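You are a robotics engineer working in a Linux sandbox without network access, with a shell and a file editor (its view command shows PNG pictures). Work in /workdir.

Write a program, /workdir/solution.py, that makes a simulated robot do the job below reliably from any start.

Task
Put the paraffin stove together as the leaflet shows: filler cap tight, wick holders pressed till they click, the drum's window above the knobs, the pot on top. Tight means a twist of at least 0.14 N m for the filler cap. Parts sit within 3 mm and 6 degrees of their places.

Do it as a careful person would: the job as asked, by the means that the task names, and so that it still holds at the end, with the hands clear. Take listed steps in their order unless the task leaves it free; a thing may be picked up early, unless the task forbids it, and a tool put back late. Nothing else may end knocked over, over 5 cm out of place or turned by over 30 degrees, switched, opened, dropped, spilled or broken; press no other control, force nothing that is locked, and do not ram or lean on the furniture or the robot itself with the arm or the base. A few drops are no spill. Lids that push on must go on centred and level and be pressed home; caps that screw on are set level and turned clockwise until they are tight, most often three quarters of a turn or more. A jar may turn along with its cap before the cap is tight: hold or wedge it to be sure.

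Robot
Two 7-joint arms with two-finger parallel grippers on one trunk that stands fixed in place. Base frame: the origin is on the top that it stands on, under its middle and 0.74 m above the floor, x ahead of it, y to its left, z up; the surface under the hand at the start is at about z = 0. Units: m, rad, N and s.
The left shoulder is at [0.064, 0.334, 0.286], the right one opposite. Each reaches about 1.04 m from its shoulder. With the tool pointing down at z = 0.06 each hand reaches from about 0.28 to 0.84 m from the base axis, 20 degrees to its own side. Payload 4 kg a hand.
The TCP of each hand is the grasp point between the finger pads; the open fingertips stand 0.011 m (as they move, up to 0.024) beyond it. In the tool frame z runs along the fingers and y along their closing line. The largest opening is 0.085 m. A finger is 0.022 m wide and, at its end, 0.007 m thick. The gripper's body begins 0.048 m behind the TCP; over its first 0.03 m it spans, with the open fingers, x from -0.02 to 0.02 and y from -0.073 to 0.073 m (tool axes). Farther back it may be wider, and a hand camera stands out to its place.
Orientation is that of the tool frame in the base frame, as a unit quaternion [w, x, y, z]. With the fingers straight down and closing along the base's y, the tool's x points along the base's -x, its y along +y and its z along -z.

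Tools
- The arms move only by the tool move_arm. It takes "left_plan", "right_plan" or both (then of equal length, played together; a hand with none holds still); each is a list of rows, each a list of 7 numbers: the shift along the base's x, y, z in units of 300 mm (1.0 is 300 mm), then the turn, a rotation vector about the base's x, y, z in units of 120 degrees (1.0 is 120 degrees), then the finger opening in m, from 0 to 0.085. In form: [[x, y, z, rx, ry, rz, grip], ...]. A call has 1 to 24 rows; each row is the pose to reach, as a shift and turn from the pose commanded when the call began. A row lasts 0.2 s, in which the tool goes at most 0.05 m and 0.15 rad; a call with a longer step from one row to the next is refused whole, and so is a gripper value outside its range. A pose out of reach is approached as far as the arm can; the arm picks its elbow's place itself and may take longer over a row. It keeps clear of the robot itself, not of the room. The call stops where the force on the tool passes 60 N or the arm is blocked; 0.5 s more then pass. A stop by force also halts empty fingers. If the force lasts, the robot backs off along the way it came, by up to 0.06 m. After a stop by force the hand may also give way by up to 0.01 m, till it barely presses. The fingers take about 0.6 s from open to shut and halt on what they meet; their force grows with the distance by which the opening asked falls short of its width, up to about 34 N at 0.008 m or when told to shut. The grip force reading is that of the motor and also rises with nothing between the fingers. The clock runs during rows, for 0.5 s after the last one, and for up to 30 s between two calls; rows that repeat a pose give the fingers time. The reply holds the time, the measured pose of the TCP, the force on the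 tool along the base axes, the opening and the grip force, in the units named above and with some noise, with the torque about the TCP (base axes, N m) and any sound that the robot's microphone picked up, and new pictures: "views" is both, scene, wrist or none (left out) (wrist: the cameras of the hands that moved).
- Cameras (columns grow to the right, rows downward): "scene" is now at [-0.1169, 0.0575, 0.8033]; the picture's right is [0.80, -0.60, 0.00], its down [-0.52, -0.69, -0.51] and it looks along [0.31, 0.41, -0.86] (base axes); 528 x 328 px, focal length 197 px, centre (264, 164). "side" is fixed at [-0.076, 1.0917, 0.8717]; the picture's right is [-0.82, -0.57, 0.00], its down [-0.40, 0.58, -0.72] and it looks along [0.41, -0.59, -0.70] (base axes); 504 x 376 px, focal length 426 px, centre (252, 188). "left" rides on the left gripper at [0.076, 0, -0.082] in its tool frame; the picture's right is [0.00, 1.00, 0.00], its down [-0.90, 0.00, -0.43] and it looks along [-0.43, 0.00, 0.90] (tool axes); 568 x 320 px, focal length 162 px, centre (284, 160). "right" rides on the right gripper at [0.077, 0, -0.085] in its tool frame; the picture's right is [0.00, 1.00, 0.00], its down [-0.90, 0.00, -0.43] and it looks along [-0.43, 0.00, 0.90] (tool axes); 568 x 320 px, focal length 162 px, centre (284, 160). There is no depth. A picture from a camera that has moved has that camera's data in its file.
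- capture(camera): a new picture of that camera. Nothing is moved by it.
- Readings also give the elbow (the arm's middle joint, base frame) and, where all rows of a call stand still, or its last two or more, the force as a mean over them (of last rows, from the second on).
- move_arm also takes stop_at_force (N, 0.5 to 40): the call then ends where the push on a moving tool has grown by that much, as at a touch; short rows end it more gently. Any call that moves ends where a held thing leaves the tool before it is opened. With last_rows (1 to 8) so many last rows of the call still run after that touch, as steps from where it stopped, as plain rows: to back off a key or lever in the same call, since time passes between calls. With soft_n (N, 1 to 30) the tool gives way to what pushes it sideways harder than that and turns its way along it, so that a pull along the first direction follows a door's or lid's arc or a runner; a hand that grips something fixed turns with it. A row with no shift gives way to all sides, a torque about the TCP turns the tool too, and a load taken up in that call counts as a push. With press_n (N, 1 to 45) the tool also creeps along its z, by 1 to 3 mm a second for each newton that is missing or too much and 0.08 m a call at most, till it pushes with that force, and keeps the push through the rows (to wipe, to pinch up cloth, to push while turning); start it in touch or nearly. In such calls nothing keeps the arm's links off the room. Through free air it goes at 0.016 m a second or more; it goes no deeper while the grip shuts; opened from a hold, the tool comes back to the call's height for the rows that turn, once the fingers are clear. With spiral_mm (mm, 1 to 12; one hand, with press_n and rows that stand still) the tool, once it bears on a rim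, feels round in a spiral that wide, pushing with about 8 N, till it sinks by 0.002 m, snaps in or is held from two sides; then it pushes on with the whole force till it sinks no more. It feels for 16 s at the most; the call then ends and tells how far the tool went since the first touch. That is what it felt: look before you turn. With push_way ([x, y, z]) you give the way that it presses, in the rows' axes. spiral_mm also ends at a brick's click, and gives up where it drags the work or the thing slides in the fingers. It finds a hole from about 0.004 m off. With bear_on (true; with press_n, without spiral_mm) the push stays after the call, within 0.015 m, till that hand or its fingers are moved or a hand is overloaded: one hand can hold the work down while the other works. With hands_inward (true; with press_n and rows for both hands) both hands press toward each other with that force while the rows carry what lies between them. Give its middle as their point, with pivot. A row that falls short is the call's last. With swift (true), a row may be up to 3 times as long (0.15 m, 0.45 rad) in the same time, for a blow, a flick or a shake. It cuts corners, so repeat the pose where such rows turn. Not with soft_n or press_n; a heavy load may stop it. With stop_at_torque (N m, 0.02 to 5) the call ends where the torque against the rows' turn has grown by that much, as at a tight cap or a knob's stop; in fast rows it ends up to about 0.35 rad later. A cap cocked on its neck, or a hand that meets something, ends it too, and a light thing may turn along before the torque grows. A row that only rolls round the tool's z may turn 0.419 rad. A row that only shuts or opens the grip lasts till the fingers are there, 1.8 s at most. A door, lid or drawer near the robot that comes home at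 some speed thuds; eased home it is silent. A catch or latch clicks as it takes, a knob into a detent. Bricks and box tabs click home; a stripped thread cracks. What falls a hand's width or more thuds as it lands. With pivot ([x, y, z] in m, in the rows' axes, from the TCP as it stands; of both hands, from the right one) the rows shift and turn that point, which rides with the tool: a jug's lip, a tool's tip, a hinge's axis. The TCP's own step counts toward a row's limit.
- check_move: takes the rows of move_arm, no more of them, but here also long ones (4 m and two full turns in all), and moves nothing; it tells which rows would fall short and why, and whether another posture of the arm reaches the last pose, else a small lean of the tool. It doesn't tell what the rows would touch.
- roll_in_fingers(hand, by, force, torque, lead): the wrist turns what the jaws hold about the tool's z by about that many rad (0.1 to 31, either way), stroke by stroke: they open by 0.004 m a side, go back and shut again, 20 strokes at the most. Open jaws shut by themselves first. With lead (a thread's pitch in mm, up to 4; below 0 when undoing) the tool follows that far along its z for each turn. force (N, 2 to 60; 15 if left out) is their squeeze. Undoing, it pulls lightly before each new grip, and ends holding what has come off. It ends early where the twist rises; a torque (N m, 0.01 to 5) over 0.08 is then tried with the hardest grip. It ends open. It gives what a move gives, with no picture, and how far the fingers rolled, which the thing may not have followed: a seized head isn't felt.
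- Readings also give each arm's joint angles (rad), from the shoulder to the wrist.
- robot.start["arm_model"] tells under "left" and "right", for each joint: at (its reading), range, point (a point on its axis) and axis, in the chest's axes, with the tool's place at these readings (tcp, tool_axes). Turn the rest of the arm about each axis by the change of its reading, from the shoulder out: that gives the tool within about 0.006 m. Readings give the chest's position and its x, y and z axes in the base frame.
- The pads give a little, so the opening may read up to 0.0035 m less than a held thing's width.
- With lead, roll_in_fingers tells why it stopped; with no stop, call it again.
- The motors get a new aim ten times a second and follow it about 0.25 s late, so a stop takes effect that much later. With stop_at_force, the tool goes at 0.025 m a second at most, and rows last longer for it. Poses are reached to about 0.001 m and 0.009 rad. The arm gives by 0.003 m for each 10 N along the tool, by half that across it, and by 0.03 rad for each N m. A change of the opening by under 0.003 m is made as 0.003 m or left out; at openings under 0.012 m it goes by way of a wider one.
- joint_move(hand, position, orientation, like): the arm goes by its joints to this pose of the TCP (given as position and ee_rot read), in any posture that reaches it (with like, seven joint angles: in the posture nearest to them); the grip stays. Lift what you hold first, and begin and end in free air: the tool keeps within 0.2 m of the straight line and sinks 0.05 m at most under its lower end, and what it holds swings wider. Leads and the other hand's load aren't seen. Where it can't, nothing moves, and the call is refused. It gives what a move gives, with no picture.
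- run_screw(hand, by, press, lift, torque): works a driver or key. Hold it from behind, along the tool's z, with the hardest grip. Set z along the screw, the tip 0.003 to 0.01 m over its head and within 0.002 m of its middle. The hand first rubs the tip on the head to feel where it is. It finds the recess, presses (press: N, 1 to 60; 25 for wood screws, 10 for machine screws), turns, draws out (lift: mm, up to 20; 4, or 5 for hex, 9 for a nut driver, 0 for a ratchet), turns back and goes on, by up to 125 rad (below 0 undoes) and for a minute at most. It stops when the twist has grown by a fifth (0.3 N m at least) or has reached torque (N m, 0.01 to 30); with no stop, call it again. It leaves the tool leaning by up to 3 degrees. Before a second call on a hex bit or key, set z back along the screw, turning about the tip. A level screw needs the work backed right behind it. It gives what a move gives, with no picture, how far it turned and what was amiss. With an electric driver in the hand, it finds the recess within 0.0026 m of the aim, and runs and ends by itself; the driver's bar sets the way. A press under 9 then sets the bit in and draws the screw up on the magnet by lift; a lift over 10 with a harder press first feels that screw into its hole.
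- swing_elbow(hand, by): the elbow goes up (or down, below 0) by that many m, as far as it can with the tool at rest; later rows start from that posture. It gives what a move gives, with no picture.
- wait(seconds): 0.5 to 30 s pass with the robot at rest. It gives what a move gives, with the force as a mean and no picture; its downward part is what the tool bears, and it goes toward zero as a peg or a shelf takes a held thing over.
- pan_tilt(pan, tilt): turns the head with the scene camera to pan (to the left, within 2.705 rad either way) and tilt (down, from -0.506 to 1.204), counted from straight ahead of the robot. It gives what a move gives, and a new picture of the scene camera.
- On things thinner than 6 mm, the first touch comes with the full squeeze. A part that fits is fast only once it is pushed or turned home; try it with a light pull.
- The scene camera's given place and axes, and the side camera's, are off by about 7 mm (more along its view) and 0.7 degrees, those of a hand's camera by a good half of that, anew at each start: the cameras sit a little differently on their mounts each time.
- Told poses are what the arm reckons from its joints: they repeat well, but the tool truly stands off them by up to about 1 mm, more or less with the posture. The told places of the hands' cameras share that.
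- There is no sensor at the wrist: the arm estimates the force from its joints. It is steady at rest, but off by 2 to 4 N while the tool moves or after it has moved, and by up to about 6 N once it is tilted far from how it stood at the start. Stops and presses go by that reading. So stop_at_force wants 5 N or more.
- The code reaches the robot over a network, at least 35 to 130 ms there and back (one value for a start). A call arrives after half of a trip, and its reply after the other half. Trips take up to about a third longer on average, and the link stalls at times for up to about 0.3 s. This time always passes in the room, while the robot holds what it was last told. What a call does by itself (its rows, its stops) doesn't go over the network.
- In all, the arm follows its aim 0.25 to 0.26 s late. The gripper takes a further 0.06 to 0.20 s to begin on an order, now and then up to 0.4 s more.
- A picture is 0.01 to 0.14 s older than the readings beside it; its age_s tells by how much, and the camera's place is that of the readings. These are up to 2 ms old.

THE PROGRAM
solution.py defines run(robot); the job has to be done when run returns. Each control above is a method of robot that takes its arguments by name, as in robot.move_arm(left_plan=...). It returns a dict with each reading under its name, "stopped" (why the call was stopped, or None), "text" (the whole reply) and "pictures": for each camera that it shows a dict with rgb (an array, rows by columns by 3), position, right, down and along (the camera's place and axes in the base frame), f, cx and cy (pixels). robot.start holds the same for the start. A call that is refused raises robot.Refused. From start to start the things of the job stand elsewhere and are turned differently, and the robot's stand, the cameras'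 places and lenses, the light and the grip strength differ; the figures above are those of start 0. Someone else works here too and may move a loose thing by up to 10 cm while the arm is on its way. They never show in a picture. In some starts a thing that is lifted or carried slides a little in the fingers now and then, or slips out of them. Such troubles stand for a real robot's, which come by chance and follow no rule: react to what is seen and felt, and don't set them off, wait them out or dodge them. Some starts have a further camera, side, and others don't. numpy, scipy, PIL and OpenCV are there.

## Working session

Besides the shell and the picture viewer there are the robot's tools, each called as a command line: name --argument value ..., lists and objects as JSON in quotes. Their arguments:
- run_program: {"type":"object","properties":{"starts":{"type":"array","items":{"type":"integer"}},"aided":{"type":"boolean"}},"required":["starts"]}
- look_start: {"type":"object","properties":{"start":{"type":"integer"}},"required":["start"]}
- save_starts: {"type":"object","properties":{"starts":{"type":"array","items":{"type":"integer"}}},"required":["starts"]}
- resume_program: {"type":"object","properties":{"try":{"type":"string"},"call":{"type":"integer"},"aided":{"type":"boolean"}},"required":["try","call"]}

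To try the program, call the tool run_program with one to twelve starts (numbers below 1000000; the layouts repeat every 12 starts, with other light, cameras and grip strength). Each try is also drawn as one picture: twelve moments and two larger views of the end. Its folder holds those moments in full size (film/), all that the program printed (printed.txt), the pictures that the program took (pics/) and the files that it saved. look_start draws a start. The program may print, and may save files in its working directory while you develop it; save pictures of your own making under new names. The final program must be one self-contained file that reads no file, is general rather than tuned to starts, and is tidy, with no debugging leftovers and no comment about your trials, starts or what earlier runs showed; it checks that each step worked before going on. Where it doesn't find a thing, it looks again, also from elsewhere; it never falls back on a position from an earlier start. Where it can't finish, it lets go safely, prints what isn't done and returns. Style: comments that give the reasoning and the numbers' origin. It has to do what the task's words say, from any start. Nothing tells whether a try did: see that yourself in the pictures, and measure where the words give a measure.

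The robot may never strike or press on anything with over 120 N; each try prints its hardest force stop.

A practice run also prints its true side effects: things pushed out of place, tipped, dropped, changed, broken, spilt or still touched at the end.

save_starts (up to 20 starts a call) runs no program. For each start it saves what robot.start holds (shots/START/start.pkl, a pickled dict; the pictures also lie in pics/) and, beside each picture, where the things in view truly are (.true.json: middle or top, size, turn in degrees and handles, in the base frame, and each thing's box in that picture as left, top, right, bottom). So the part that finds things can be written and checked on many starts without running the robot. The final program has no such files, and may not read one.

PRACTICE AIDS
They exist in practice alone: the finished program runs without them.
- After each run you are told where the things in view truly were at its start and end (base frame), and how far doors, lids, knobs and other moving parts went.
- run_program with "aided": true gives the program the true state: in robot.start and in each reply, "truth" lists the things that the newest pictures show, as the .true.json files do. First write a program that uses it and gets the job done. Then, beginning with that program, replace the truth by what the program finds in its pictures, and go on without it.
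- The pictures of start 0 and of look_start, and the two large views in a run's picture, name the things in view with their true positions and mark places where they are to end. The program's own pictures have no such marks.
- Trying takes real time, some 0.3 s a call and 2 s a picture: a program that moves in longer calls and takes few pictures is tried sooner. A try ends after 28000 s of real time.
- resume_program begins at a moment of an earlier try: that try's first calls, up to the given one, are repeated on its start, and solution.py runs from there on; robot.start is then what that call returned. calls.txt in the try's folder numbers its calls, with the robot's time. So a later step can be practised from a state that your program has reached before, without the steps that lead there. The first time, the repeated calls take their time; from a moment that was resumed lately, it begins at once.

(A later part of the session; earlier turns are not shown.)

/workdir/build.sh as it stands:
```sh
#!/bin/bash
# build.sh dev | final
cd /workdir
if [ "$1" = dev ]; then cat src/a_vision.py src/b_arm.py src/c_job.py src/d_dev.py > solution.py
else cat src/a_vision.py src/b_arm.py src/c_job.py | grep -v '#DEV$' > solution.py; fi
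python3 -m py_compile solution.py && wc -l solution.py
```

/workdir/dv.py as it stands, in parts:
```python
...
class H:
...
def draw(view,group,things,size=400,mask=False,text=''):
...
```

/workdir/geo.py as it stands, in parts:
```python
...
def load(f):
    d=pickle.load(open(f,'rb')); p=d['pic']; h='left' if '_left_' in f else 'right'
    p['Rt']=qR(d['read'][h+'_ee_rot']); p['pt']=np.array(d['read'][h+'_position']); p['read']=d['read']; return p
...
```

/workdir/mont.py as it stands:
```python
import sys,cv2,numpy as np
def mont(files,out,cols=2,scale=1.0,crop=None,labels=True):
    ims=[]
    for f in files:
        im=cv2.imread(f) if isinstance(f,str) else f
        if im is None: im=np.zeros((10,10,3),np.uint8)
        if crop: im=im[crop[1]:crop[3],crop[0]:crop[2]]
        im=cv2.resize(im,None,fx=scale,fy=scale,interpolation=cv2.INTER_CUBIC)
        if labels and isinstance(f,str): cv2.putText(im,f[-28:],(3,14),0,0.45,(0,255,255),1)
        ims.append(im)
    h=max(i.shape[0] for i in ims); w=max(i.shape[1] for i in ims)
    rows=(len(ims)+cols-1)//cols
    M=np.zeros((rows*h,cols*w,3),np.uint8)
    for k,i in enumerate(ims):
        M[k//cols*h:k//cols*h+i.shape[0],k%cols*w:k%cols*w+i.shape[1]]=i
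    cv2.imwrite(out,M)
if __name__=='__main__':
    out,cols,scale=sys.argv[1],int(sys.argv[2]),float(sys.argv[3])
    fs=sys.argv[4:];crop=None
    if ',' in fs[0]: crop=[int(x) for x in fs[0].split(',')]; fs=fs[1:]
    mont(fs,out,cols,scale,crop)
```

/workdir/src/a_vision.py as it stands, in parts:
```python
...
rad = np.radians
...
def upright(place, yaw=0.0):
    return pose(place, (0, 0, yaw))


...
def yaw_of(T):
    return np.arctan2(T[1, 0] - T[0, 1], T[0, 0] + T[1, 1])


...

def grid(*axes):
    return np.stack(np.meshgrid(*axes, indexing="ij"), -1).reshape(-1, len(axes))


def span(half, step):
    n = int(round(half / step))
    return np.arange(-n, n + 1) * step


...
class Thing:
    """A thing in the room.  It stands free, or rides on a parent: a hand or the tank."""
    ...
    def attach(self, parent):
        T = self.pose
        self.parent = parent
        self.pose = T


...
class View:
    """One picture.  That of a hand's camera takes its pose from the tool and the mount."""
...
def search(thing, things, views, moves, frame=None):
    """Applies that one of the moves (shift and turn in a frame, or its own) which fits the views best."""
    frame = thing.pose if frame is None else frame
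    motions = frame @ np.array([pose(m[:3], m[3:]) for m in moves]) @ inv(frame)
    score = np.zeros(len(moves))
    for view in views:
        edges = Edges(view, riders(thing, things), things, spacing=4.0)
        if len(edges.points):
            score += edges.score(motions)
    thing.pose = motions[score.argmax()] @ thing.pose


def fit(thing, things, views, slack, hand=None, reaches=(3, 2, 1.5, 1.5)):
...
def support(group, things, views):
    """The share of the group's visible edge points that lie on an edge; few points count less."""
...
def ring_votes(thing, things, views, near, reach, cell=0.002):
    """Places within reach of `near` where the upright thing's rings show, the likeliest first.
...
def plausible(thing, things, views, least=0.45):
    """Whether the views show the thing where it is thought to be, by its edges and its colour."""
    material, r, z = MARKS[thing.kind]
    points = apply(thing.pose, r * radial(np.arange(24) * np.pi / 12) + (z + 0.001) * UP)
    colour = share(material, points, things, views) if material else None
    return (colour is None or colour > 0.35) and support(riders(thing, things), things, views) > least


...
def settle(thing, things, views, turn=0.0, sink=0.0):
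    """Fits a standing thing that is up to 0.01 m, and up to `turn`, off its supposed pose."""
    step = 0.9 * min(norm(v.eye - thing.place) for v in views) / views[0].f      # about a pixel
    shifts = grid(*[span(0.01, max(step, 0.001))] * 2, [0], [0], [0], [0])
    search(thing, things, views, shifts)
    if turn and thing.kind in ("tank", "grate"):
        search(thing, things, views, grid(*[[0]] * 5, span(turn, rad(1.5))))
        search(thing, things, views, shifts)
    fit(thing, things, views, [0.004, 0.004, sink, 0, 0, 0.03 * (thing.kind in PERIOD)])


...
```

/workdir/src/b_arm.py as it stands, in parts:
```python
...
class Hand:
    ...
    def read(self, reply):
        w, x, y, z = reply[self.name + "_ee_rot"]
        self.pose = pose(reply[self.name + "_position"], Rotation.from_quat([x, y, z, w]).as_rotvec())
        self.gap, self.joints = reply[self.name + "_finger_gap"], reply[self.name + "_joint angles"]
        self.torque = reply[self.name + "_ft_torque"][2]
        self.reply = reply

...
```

View /tmp/m.png

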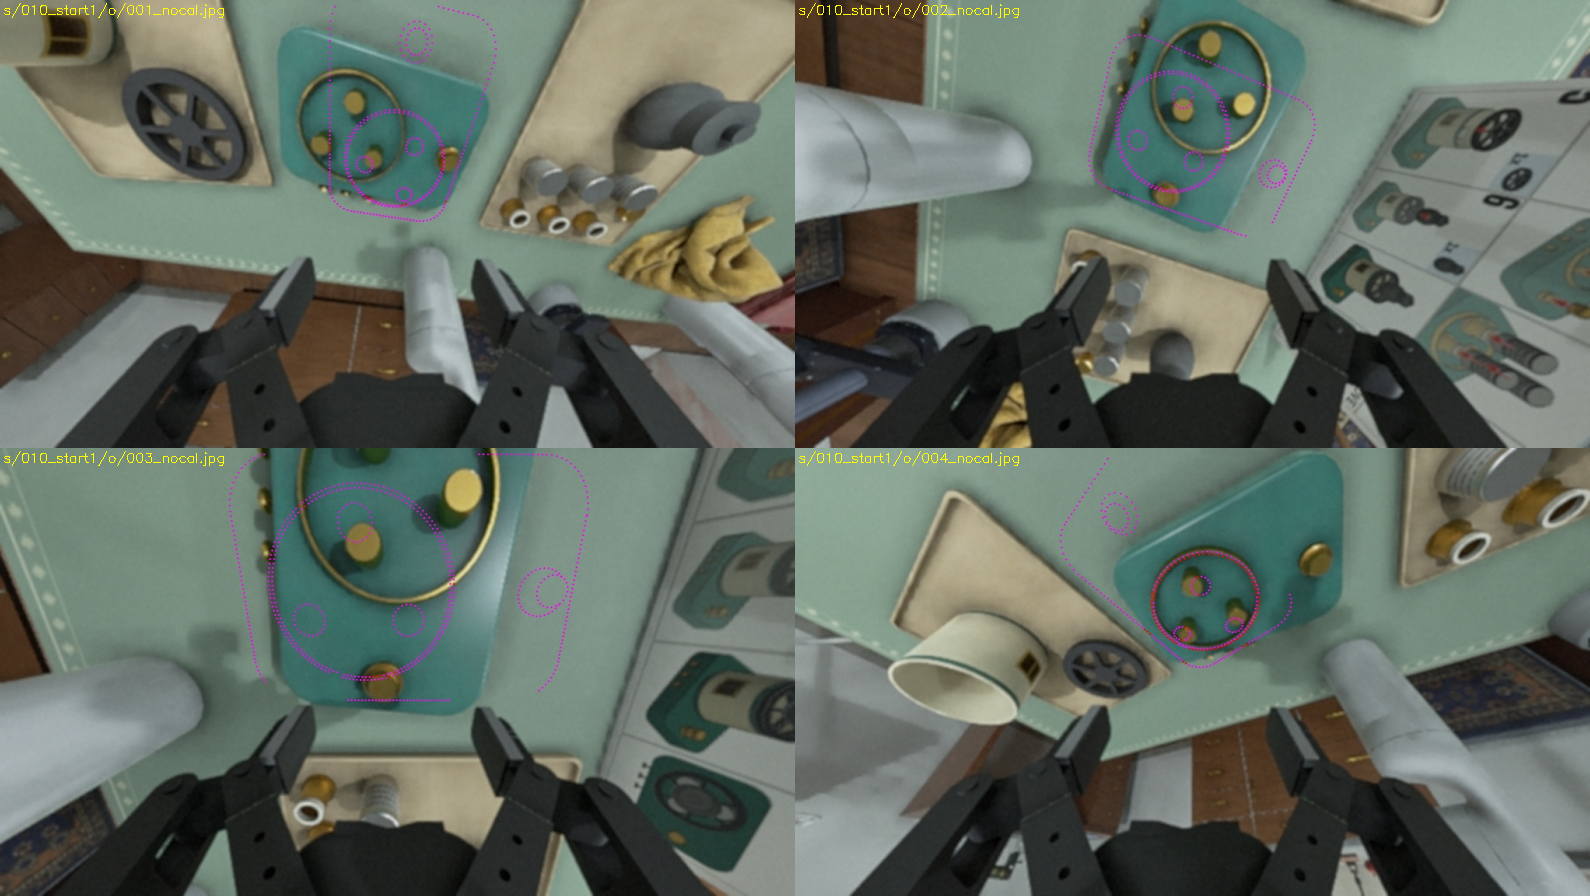

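```bash
cd /workdir && cat >> dv.py <<'E'
def loadp(f):
    "a view and the things from a dev-run pickle"
    d=pickle.load(open(f,'rb'));v=View.__new__(View)
    v.rgb=d['rgb'].astype(np.float32);v.f=d['f'];v.centre=d['centre'];v.base=d['base'];v.open=d['open'].astype(np.float32);v.masks={}
    h=H(d['mount']);h.pose=d['base'];h.gap=d['gap'];v.hand=h;v.truth=d['truth'];v.name=f
    things=[Thing(k,T) for k,T,_,_ in d['things']]
    for t,(k,T,p,g) in zip(things,d['things']):
        if p=='tank': t.attach(things[0])
        if p=='hand': t.attach(h)
    v.group=[t for t,x in zip(things,d['things']) if x[3]]
    return v,things
np.set_printoptions(suppress=True,linewidth=200,precision=4,legacy='1.25')
E
cat > t1.py <<'E'
from dv import *
ims=[]
for f in sorted(glob.glob('runs/010_start1/o/00[1-6]*.pkl')):
    v,things=loadp(f);t=things[0]
    c=ring_votes(t,things,[v],t.place,0.2)
    print(f,c[:3].round(3).tolist())
    t.pose=upright(c[0],yaw_of(t.pose))
    settle(t,things,[v],np.pi,0.01)
    print(t.place,np.degrees(yaw_of(t.pose)),support([t],things,[v]))
    ims.append(draw(v,[t],things))
    t.pose=upright(c[0],rad(-95))
    settle(t,things,[v],0,0.01)
    print('  true yaw',t.place,np.degrees(yaw_of(t.pose)),support([t],things,[v]),plausible(t,things,[v]))
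    ims.append(draw(v,[t],things))
mont(ims,'/tmp/m.png',4)
E
python3 t1.py
```

```text
runs/010_start1/o/001_nocal.pkl [[0.322, 0.496, 0.0], [0.306, 0.52, 0.0], [0.346, 0.542, 0.0]]
[ 0.3185  0.4973 -0.0003] -1.54752043546762 0.34623655913978496
  true yaw [ 0.3179  0.4978 -0.0043] -95.12419154552111 0.8394793926247288 True
runs/010_start1/o/002_nocal.pkl [[0.314, 0.494, 0.0], [0.282, 0.516, 0.0], [0.318, 0.242, 0.0]]
[0.3152 0.4964 0.0003] -1.0816928276957858 0.26907630522088355
  true yaw [ 0.3155  0.4979 -0.0031] -95.51595653983358 0.6108108108108108 True
runs/010_start1/o/003_nocal.pkl [[0.314, 0.494, 0.0], [0.298, 0.288, 0.0], [0.438, 0.468, 0.0]]
[ 0.3154  0.4975 -0.0022] 1.6676254342211385 0.4079173838209983
  true yaw [ 0.3155  0.4976 -0.0024] -95.38848325091274 0.7125 True
runs/010_start1/o/004_nocal.pkl [[0.322, 0.496, 0.0], [0.298, 0.678, 0.0], [0.312, 0.538, 0.0]]
[ 0.3192  0.4969 -0.0004] 24.099575163321617 0.369140625
  true yaw [ 0.3196  0.4963 -0.0011] -95.37420828232139 0.740234375 True
runs/010_start1/o/005_nocal.pkl [[0.322, 0.498, 0.0], [0.292, 0.696, 0.0], [0.298, 0.67, 0.0]]
[0.3203 0.4982 0.0036] 24.681640474075053 0.3407707910750507
  true yaw [ 0.3187  0.4979 -0.0009] -94.85545931930147 0.7902869757174393 True
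runs/010_start1/o/006_nocal.pkl [[0.314, 0.5, 0.0], [0.272, 0.676, 0.0], [0.308, 0.68, 0.0]]
[0.3142 0.4968 0.0037] 24.183189953811876 0.2986798679867987
  true yaw [0.3133 0.4971 0.0011] -95.30342827083676 0.6175908221797323 True
```

View /tmp/m.png

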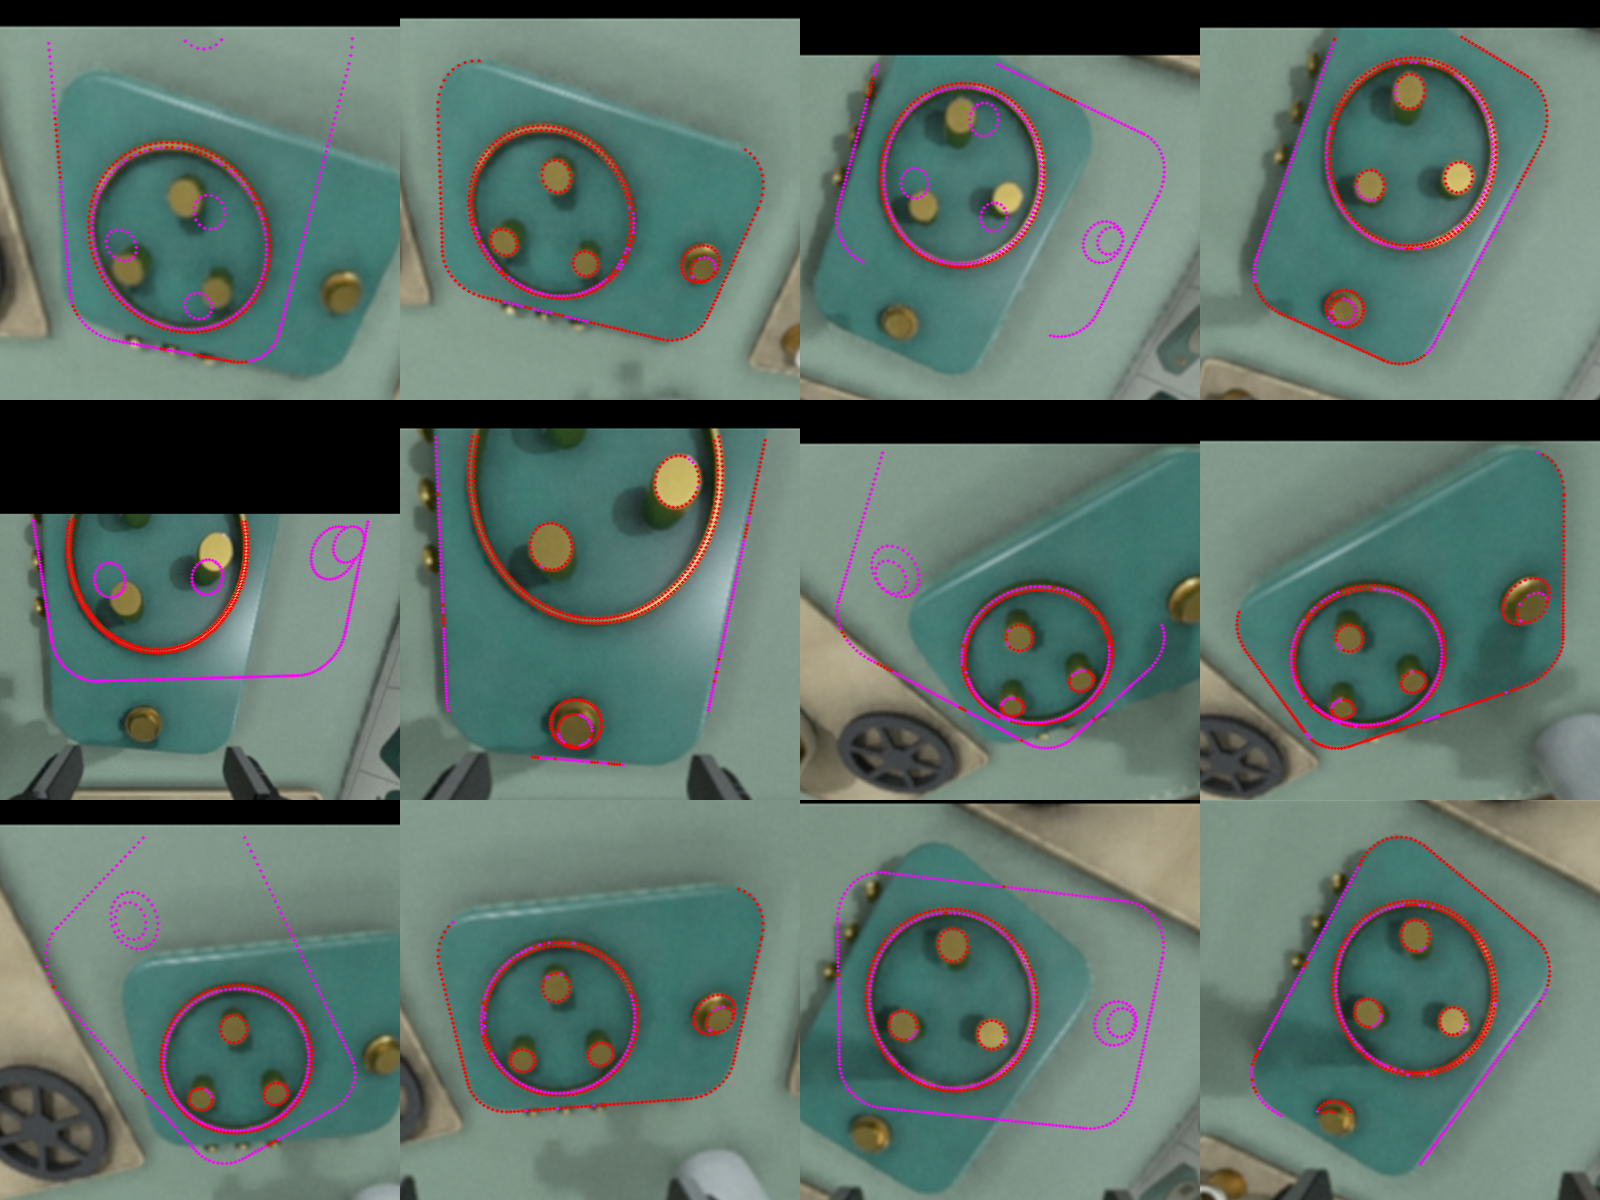

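```bash
cd /workdir && python3 - <<'E'
import re
s=open('src/a_vision.py').read()
s=s.replace('''    """Applies that one of the moves (shift and turn in a frame, or its own) which fits the views best."""
''','''    """Applies the small move (shift and turn in a frame, or its own) that fits best; returns its score."""
''')
s=s.replace('''    thing.pose = motions[score.argmax()] @ thing.pose
''','''    thing.pose = motions[score.argmax()] @ thing.pose
    return score.max()
''')
s=s.replace('''        search(thing, things, views, grid(*[[0]] * 5, span(turn, rad(1.5))))
        search(thing, things, views, shifts)
''','''        first, options = thing.pose, []
        for yaw in span(turn, rad(20)):     # which edges show, and how they run, changes with the turn
            thing.pose = first @ upright((0, 0, 0), yaw)
            score = search(thing, things, views, grid(*[[0]] * 5, span(min(turn, rad(10.5)), rad(1.5))))
            options.append((score, thing.pose))
        thing.pose = best_of(options)[1]
        search(thing, things, views, shifts)
''')
s=s.replace('''def grid(*axes):''','''def best_of(options):
    """That one of the tuples whose first item is the greatest."""
    return max(options, key=lambda option: option[0])


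def grid(*axes):''')
open('src/a_vision.py','w').write(s)
E
sed -i 's/^mont(ims.*//' t1.py; python3 t1.py | grep -v runs; ./build.sh dev
```

```text
[ 0.3177  0.4978 -0.0043] -95.02142569833991 0.8373101952277657
  true yaw [ 0.3179  0.4978 -0.0043] -95.12419154552111 0.8394793926247288 True
[ 0.3155  0.4979 -0.0031] -95.53734408117924 0.6036036036036037
  true yaw [ 0.3155  0.4979 -0.0031] -95.51595653983358 0.6108108108108108 True
[ 0.3155  0.4976 -0.0024] -95.39579788565952 0.7101967799642218
  true yaw [ 0.3155  0.4976 -0.0024] -95.38848325091274 0.7125 True
[ 0.3196  0.4964 -0.0011] -95.4083213945242 0.7485380116959064
  true yaw [ 0.3196  0.4963 -0.0011] -95.37420828232139 0.740234375 True
[ 0.3186  0.4979 -0.0009] -94.80910926939593 0.7814569536423841
  true yaw [ 0.3187  0.4979 -0.0009] -94.85545931930147 0.7902869757174393 True
[ 0.3129  0.4974 -0.    ] -95.15824578750194 0.5687022900763359
  true yaw [0.3133 0.4971 0.0011] -95.30342827083676 0.6175908221797323 True
1481 solution.py
```

run_program --starts '[1]' --aided true

```text
start 1: the program ran to its end; ended at 232 s after 138 calls; force stops 0; side effects: none; picture: runs/011_start1/film.png
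truly, at the start (base frame, m): stove tank middle [0.307, 0.464, 0.039], turned -95.0 degrees; flame cap middle [0.301, 0.219, 0.034], turned -89.0 degrees; flame cap middle [0.302, 0.149, 0.034], turned -89.0 degrees; flame cap middle [0.303, 0.079, 0.034], turned -89.0 degrees; stove drum middle [0.392, 0.842, 0.061], turned -33.0 degrees; pot grate middle [0.268, 0.723, 0.017], turned -83.0 degrees; stone dizi pot middle [0.403, 0.108, 0.06], turned -89.0 degrees; wick holder middle [0.226, 0.218, 0.024], turned -89.0 degrees; wick holder middle [0.227, 0.148, 0.024], turned -89.0 degrees; wick holder middle [0.228, 0.078, 0.024], turned -89.0 degrees; filler cap middle [0.264, 0.021, 0.017], turned -89.0 degrees; stove leaflet middle [0.66, 0.4, 0.133], turned -91.0 degrees; right stove tray middle [0.358, 0.126, 0.007], turned -89.0 degrees; left stove tray middle [0.351, 0.785, 0.007], turned -83.0 degrees; yellow t-shirt middle [0.201, -0.159, 0.033], its own corners (two of the hem, then the upper outer ends) [[0.137, -0.154, 0.001], [0.175, -0.164, 0.001], [0.226, -0.252, 0.001], [0.151, -0.08, 0.001]], the middle of its top edge [0.298, -0.175, 0.002], 22% lying open
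truly, at the end (base frame, m): stove tank middle [0.306, 0.464, 0.039], turned -94.0 degrees; flame cap middle [0.301, 0.219, 0.034], turned -89.0 degrees; flame cap middle [0.302, 0.149, 0.034], turned -89.0 degrees; flame cap middle [0.303, 0.079, 0.034], turned -89.0 degrees; stove drum middle [0.392, 0.842, 0.061], turned -33.0 degrees; pot grate middle [0.268, 0.723, 0.017], turned -83.0 degrees; stone dizi pot middle [0.403, 0.108, 0.06], turned -89.0 degrees; wick holder middle [0.226, 0.218, 0.024], turned -89.0 degrees; wick holder middle [0.352, 0.494, 0.068], turned 103.0 degrees; wick holder middle [0.228, 0.078, 0.024], turned -89.0 degrees; filler cap middle [0.264, 0.021, 0.017], turned -89.0 degrees; folded red t-shirt middle [0.151, -0.54, 0.01], turned -91.0 degrees; left stove tray middle [0.351, 0.785, 0.007], turned -83.0 degrees
While looking for the parts: the hand can't get to where it would see
Trying again: the left hand did not get where it was sent.
Trying again: the left hand did not get where it was sent.
Trying again: the left hand did not get where it was sent.
Trying again: the left hand did not get where it was sent.
Trying again: the left hand did not get where it was sent.
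Stopped: the wick holder could not be seated. Not done: wick holder, wick holder, wick holder, filler cap, flame cap, flame cap, flame cap, drum, grate, pot
```

```bash
cd /workdir/runs/011_start1 && grep -v '^~' log.txt | cut -c1-250 | head -70
```

```text
   24.2 c7 calibrate 1 0.11 [ 0.      0.0025 -0.0035 -0.0011 -0.0008 -0.0006  0.3183  0.4977 -1.6644]
   32.2 c10 calibrate 2 0.18 [ 0.0022  0.0031 -0.0031 -0.0038 -0.0004 -0.0004  0.3171  0.4952 -1.6622]
   32.2 c10 look [0.315 0.47  0.058] 0.17 19.3
   40.5 c13 calibrate 3 0.29 [ 0.0024  0.0011 -0.0029 -0.0091  0.0014 -0.0097  0.3167  0.4953 -1.6525]
   40.5 c13 look [0.315 0.47  0.058] 0.17 19.8
   45.5 c15 calibrate 4 0.4 [ 0.0029  0.001  -0.0028 -0.0092 -0.0008 -0.0082  0.3169  0.4953 -1.6545]
   51.0 c17 calibrate 5 0.48 [ 0.0023  0.0012 -0.0029 -0.0076  0.0028 -0.0116  0.3167  0.4956 -1.6491]
   51.0 c17 mount [ 0.0767  0.002  -0.0887] 0.8
   51.0 c17 trays [[ 0.36  0.13  0.  ]
 [ 1.05 -0.44  0.  ]]
   58.8 c21 found pot [0.403 0.108 0.006] 0.69
   58.8 c21 found wick holder [0.227 0.078 0.006] 0.68
   58.8 c21 found wick holder [0.226 0.218 0.006] 0.61
   58.8 c21 found wick holder [0.226 0.148 0.006] 0.64
   58.8 c21 found flame cap [0.302 0.15  0.006] 0.78
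   58.8 c21 found flame cap [0.303 0.079 0.006] 0.75
   58.8 c21 found flame cap [0.301 0.219 0.006] 0.79
   58.8 c21 found filler cap [0.263 0.021 0.006] 0.78
   58.8 c21 look [ 1.05 -0.44  0.  ] 0.3 316.3
   84.9 c30 found drum [0.392 0.842 0.006] 0.96
   84.9 c30 found grate [0.268 0.723 0.006] 0.72
   84.9 c30 plan wick holder left 2.3 lean 10
   95.3 c33 track wick holder [0.2267 0.1481 0.006 ] moved [ 0.3 -0.2  0. ] 0.81 TRUE d[-0.3  0.1  0. ] yaw 0.0 tilt 0 z 0.006
  101.6 c38 shut 0.0317 0.71 TRUE d[-0.4  0.3  0. ] yaw 0.0 tilt 0 z 0.006
  103.5 c39 put 2.1 twist -0.4
  107.5 c41 hold [0.46, 0.43, 0.4] [0. 0. 0.] [ 0. -0.  0.] TRUE d[-1.5  0.2  0.5] yaw -0.0 tilt 0 z 0.107
  107.5 c41 track tank [0.3164 0.4959 0.    ] moved [-0.9 -0.   0. ] 0.85 TRUE d[ 0.  -1.4  0. ] yaw 0.4 tilt 0 z 0.0
  108.9 c44 hold [0.57, 0.57, 0.45] [-0.7 -0.4  0.7] [ 0.4 -0.2 -0.1] TRUE d[-1.2 -0.1 -1.2] yaw -0.0 tilt 0 z 0.084
  108.9 c44 track tank [0.3168 0.496  0.    ] moved [0.4 0.1 0. ] 0.82 TRUE d[ 0.6 -1.4  0. ] yaw 0.5 tilt 0 z 0.0
  112.6 c46 down wick holder left 9.1 off [-0.8 -0. ]
  116.2 c47 HEARD snap
  119.1 c49 move l [0.357 0.492 0.134] err [  0.3  -0.5 -10.4] F [0.2, 0.2, -1.0] gap 0.0474 q [-0.6  0.4 -0.2  2.   0.2  0.9  0.4] tw -0.4  
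  119.1 c50    TRUE d[-0.5 -0.  -4.1] yaw 0.0 tilt 0 z 0.05
  119.1 c50 plan wick holder left 5.5 lean 20
  121.3 c52 track wick holder [0.3492 0.4937 0.046 ] moved [-4.1  0.6  0. ] 0.62 TRUE d[-4.6  0.6 -4. ] yaw 0.0 tilt 0 z 0.05
  122.4 c54 track wick holder [0.3495 0.4932 0.046 ] moved [ 0.3 -0.4 -0. ] 0.61 TRUE d[-4.3  0.1 -4. ] yaw 0.0 tilt 0 z 0.05
  128.2 c59 shut 0.0314 0.12 TRUE d[-6.4  2.1 -4. ] yaw 0.0 tilt 0 z 0.05
  130.1 c60 HEARD pop
  130.1 c60 put 2.3 twist 1.3
  136.9 c63 hold [0.26, 1.0] [ 3.2  2.2 -5.5] [-0.   0.4  0. ] TRUE d[ 0.9 -0.3 -0.7] yaw -0.0 tilt 0 z 0.112
  136.9 c63 track tank [0.3156 0.4964 0.    ] moved [-1.2  0.4  0. ] 0.91 TRUE d[ 0.3 -0.9  0. ] yaw -0.5 tilt 0 z 0.0
  139.2 c66 hold [1.04, 0.99] [0. 0. 0.] [-0.  0. -0.] TRUE d[ 1.3  0.  -0.3] yaw -0.0 tilt 0 z 0.108
  139.2 c66 track tank [0.3156 0.4965 0.    ] moved [0. 0. 0.] 0.87 TRUE d[ 0.3 -0.9  0. ] yaw -0.5 tilt 0 z 0.0
  141.6 c70 hold [0.88, 0.82] [0. 0. 0.] [-0.  0. -0.] TRUE d[ 0.8 -0.3 -0.5] yaw 0.0 tilt 0 z 0.085
  141.6 c70 track tank [0.3157 0.4966 0.    ] moved [0.1 0.1 0. ] 0.88 TRUE d[ 0.5 -0.8  0. ] yaw -0.5 tilt 0 z 0.0
  146.3 c73 down wick holder left 8.8 off [ 1.3 -0.2]
  149.9 c74 HEARD snap
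  152.8 c76 move l [0.35  0.494 0.136] err [-1.6  0.7 -9.2] F [0.9, -2.4, -2.4] gap 0.0474 q [-0.5  0.2  0.3  2.3 -0.8  0.6 -1.3] tw 1.6  
  152.8 c77    TRUE d[ 1.   0.3 -0.8] yaw 0.0 tilt 0 z 0.05
  152.8 c77 plan wick holder left 7.1 lean 20
  160.1 c80 track wick holder [0.352  0.4933 0.0492] moved [-2.1 -0.1 -0. ] 0.68 TRUE d[-1.1  0.3 -0.8] yaw 0.0 tilt 0 z 0.05
  165.7 c85 shut 0.0307 0.76 TRUE d[-2.5  0.6 -0.8] yaw 0.0 tilt 0 z 0.05
  167.6 c86 HEARD pop
  167.6 c86 put 1.4 twist -0.3
  168.6 c88 hold [0.38, 0.4, 0.3] [ 0.8 -1.1 -1.8] [ 1.3 -1.9 -0.5] TRUE d[-0.9  0.9  0.3] yaw -0.0 tilt 0 z 0.108
  168.6 c88 track tank [0.3157 0.4959 0.    ] moved [ 0.  -0.7  0. ] 0.83 TRUE d[ 0.6 -1.5  0. ] yaw -0.2 tilt 0 z 0.0
  171.6 c92 hold [0.43, 0.46, 0.36] [-0.2  1.   0.6] [-1.1  0.5  0.4] TRUE d[-1.7  0.4  0.4] yaw -0.0 tilt 2 z 0.083
  171.6 c92 track tank [0.3159 0.4959 0.    ] moved [0.2 0.  0. ] 0.82 TRUE d[ 0.7 -1.5  0. ] yaw -0.4 tilt 0 z 0.0
  175.2 c94 down wick holder left 9.3 off [-1.4  0.5]
  178.8 c95 HEARD snap
  181.8 c97 move l [0.356 0.493 0.136] err [  0.5  -0.4 -10.1] F [-0.1, 0.4, -1.7] gap 0.0467 q [-0.5  0.5 -0.1  1.9  0.2  1.1  0.3] tw -0.3  
  181.8 c98    TRUE d[-1.1 -0.5 -0.5] yaw -0.0 tilt 0 z 0.05
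  181.8 c98 plan wick holder left 5.1 lean 20
  183.3 c100 track wick holder [0.3518 0.4937 0.0495] moved [-0.1  0.2  0. ] 0.69 TRUE d[-1.2 -0.4 -0.5] yaw -0.0 tilt 0 z 0.05
  189.4 c105 shut 0.0307 0.69 TRUE d[-2.  -0.4 -0.5] yaw -0.0 tilt 0 z 0.05
  191.2 c106 HEARD pop
  191.2 c106 put 0.8 twist -0.3
  192.3 c108 hold [0.4, 0.35, 0.32] [0. 0. 0.] [0. 0. 0.] TRUE d[-1.4 -0.2  0.3] yaw -0.0 tilt 0 z 0.108
  192.3 c108 track tank [0.3156 0.4961 0.    ] moved [-0.3  0.2  0. ] 0.82 TRUE d[ 0.5 -1.4  0. ] yaw -0.2 tilt 0 z 0.0
  194.3 c111 hold [0.48, 0.4, 0.43] [0. 0. 0.] [0. 0. 0.] TRUE d[-2.1  0.5 -0.4] yaw 0.0 tilt 0 z 0.084
```

View /workdir/runs/011_start1/map.png

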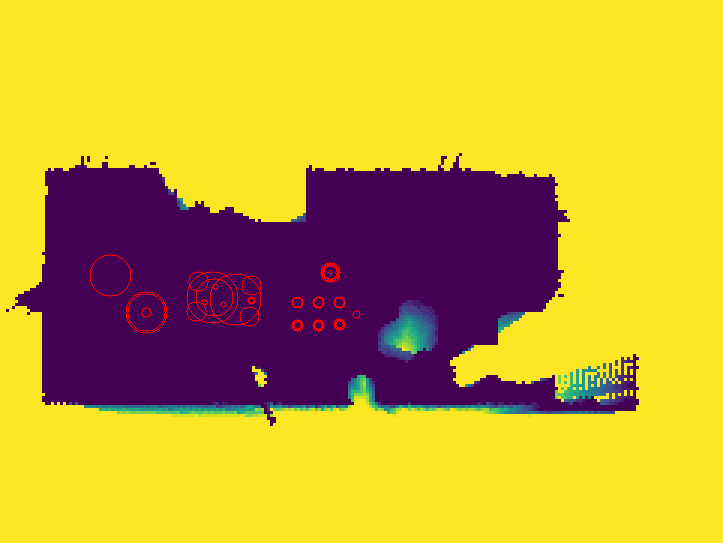

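```bash
cd /workdir/runs/011_start1 && awk '$2+0>=84 && $2+0<=120' log.txt | grep -E "move|route" | cut -c1-260; grep -E "look|route" log.txt | head -40 | cut -c1-120
```

```text
~  84.9 c29 move l [0.357 0.769 0.2  ] err [-0.4  1.2  0.6] F [0.6, 0.2, -0.9] gap 0.0851 q [-0.7  0.5  0.4  1.5 -0.1  1.  -0.7] tw 0.9  
~  84.9 c30 route left 0.2 (0.14, 0, 0.071, 0.0, -2.27)
~  93.7 c31 move l [0.228 0.146 0.14 ] err [-0.4 -1.1  0. ] F [1.6, 1.8, 0.7] gap 0.055 q [ 0.3  0.3 -0.6  2.2  0.2  0.8 -0.5] tw 0.2  
~  95.3 c32 move l [0.228 0.148 0.103] err [-0.2  1.  -0.7] F [1.0, 0.8, 1.6] gap 0.055 q [ 0.4  0.4 -0.5  2.3  0.2  0.7 -0.5] tw 0.2  
~  97.1 c35 move l [0.228 0.147 0.074] err [ 0.1 -0.3  0.2] F [0.9, 1.0, 1.0] gap 0.055 q [ 0.4  0.5 -0.5  2.3  0.3  0.6 -0.6] tw 0.2  
~  99.9 c36 move l [0.228 0.147 0.039] err [0.1 0.3 0.4] F [0.7, 0.3, 1.5] gap 0.055 q [ 0.5  0.6 -0.4  2.3  0.3  0.5 -0.6] tw 0.2 {'stop_at_force': 12} 
~ 101.6 c37 move l [0.229 0.147 0.039] err [ 0.2  0.  -0.1] F [0.8, 0.4, 1.5] gap 0.0317 q [ 0.5  0.6 -0.4  2.3  0.3  0.5 -0.6] tw 0.2  
~ 103.5 c39 move l [0.229 0.147 0.104] err [ 0.3 -0.2  0. ] F [0.9, 0.2, -2.1] gap 0.0317 q [ 0.4  0.4 -0.5  2.3  0.2  0.7 -0.5] tw 0.2  
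~ 103.5 c39 route left 0.2 (0.14, 0, 0.03, 0.0, 0.44)
~ 107.5 c40 move l [0.356 0.493 0.141] err [-0.6  0.1 -0.5] F [1.1, -0.8, -0.6] gap 0.0317 q [-0.6  0.4 -0.2  2.   0.2  0.9  0.3] tw -0.4  
~ 108.9 c43 move l [0.356 0.493 0.118] err [ 0.3 -0.3  0.4] F [1.6, 0.7, 0.6] gap 0.0317 q [-0.6  0.5 -0.2  2.   0.2  0.9  0.3] tw -0.4  
~ 110.3 c45 move l [0.357 0.494 0.117] err [-0.1  0.5 -0.3] F [1.0, 0.7, 0.1] gap 0.0317 q [-0.6  0.5 -0.2  2.   0.2  0.9  0.3] tw -0.4  
~ 112.6 c46 move l [0.356 0.493 0.093] err [-0.8 -0.  17.1] F [0.5, 0.7, 1.0] gap 0.0317 q [-0.6  0.5 -0.2  2.   0.2  0.8  0.3] tw -0.4 {'stop_at_force': 12} stopped in row 9 (left hand): the force on the tool changed by as much as was asked; the commanded pos
~ 116.2 c47 move l [0.357 0.493 0.08 ] err [  0.7  -0.2 -13.2] F [-4.9, -1.3, 27.1] gap 0.0314 q [-0.5  0.5 -0.2  2.   0.2  0.8  0.3] tw -0.4 {'press_n': 28, 'push_way': [0, 0, -1]} 
~ 117.5 c48 move l [0.356 0.493 0.08 ] err [-0.1  0.  -0.1] F [0.8, -0.3, 2.2] gap 0.0474 q [-0.5  0.5 -0.2  2.   0.2  0.8  0.3] tw -0.4  
~ 119.1 c50 route left 0.0 (0, 0, 0.033, 0.0, 0.01)
~   0.0 c0 route left 0.3 (0.32, 0, 0.04, 0.0, -2.09)
~   6.3 c1 route right 0.0 (0, 0, 0.05, 0.0, -4.19)
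~  19.1 c5 look [0.315 0.44  0.058] 0.3 0.9
~  19.1 c5 route left 0.3 (0.32, 0, 0.03, 0.0, -0.87)
~  24.2 c7 look [0.316 0.473 0.058] 0.28 1.4
~  24.2 c7 route left 0.8 (0.32, 0, 0.034, 0.0, 1.92)
   32.2 c10 look [0.315 0.47  0.058] 0.17 19.3
~  32.2 c10 route left 2.8 (0.32, 0, 0.031, 1.3, -1.39)
   40.5 c13 look [0.315 0.47  0.058] 0.17 19.8
~  40.5 c13 route left 3.7 (0.32, 0, 0.031, 1.8, -0.18)
~  45.5 c15 look [0.315 0.47  0.058] 0.28 4.7
~  45.5 c15 route left 3.2 (0.32, 0, 0.034, 1.8, -0.7)
~  51.0 c17 look [0.36 0.13 0.  ] 0.3 0.1
~  51.0 c17 route left 0.0 (0, 0, 0.102, 0.0, -0.87)
~  55.7 c19 look [0.36 0.13 0.  ] 0.3 0.1
~  55.7 c19 route left 0.0 (0, 0, 0.101, 0.0, 0.87)
   58.8 c21 look [ 1.05 -0.44  0.  ] 0.3 316.3
~  58.8 c21 look [0.289 0.147 0.   ] 0.3 0.1
~  58.8 c21 route left 0.0 (0, 0, 0.108, 0.0, -1.04)
~  65.4 c23 look [0.289 0.147 0.   ] 0.3 0.1
~  65.4 c23 route left 0.1 (0.2, 0, 0.105, 0.1, 1.04)
~  69.1 c25 look [0.345 0.845 0.   ] 0.3 0.1
~  69.1 c25 route left 0.3 (0, 1, 0.035, 0.0, 0.53)
~  80.2 c28 look [0.345 0.845 0.   ] 0.3 0.1
~  80.2 c28 route left 0.0 (0, 0, 0.093, 0.0, 1.4)
~  84.9 c30 route left 0.2 (0.14, 0, 0.071, 0.0, -2.27)
~ 103.5 c39 route left 0.2 (0.14, 0, 0.03, 0.0, 0.44)
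~ 119.1 c50 route left 0.0 (0, 0, 0.033, 0.0, 0.01)
~ 130.1 c60 route left 0.0 (0, 0, 0.03, 0.0, 2.96)
~ 152.8 c77 route left 0.0 (0, 0, 0.031, 0.0, -2.97)
~ 167.6 c86 route left 0.0 (0, 0, 0.03, 0.0, -0.0)
~ 181.8 c98 route left 0.0 (0, 0, 0.03, 0.0, -0.0)
~ 191.2 c106 route left 0.0 (0, 0, 0.03, 0.0, 0.01)
~ 204.7 c117 route left 0.0 (0, 0, 0.032, 0.0, -0.01)
~ 213.8 c125 route left 0.0 (0, 0, 0.03, 0.0, 0.0)
~ 228.3 c137 route left 0.0 (0, 0, 0.046, 0.0, 1.13)
```

```bash
cd /workdir && python3 mont.py /tmp/m.png 2 0.7 runs/011_start1/o/00[1-6]*.jpg
```

```text
(no output)
```

View /tmp/m.png

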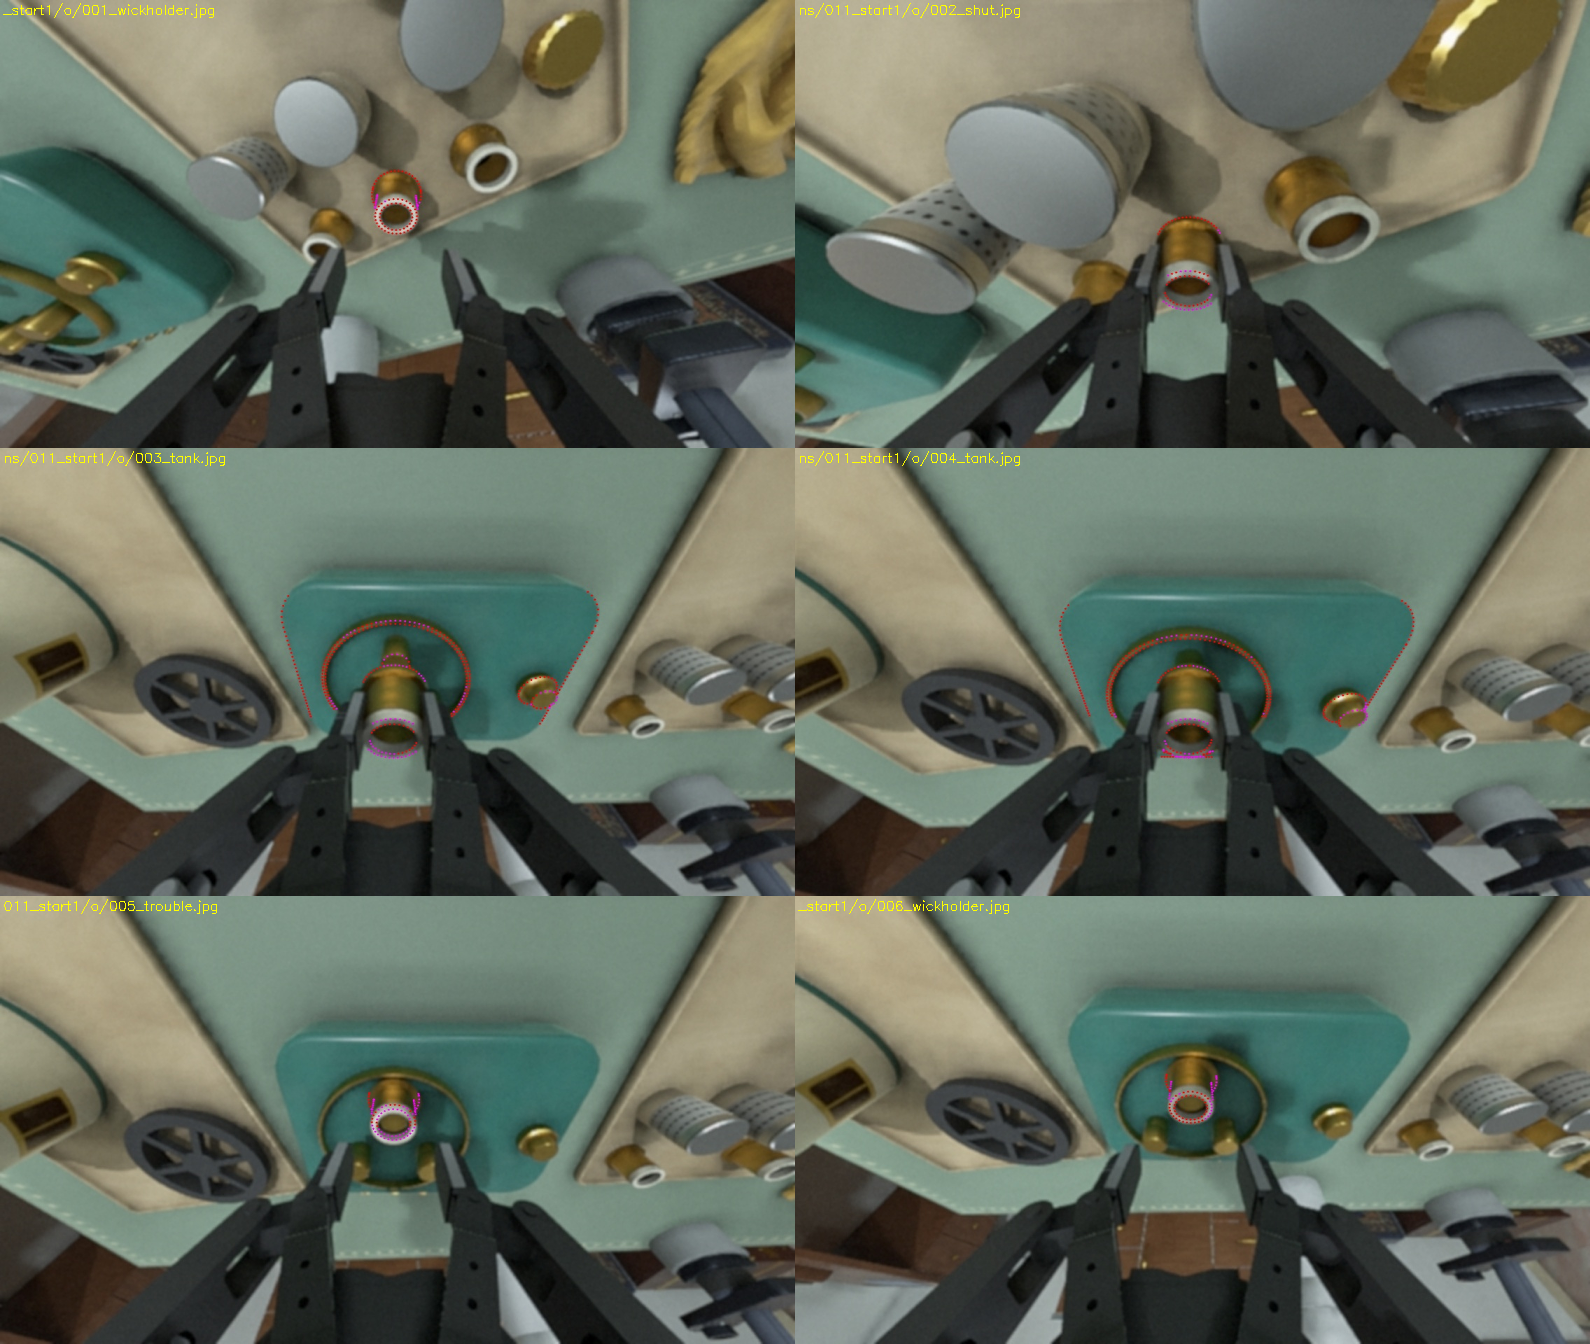

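```bash
cd /workdir/runs/011_start1 && ls; sed -n 45,51p calls.txt | cut -c1-900; grep -A3 "c46 move" log.txt | cut -c200-420
```

```text
calls.txt
film
film.png
log.txt
map.png
o
pics
printed.txt
solution.py
45 110.3 s move_arm
46 112.6 s move_arm
47 116.2 s move_arm
48 117.5 s move_arm
49 119.1 s move_arm
50 119.2 s capture
51 121.3 s move_arm
n the tool changed by as much as was asked; the commanded pose now lies on the row's line, as far along as th
```

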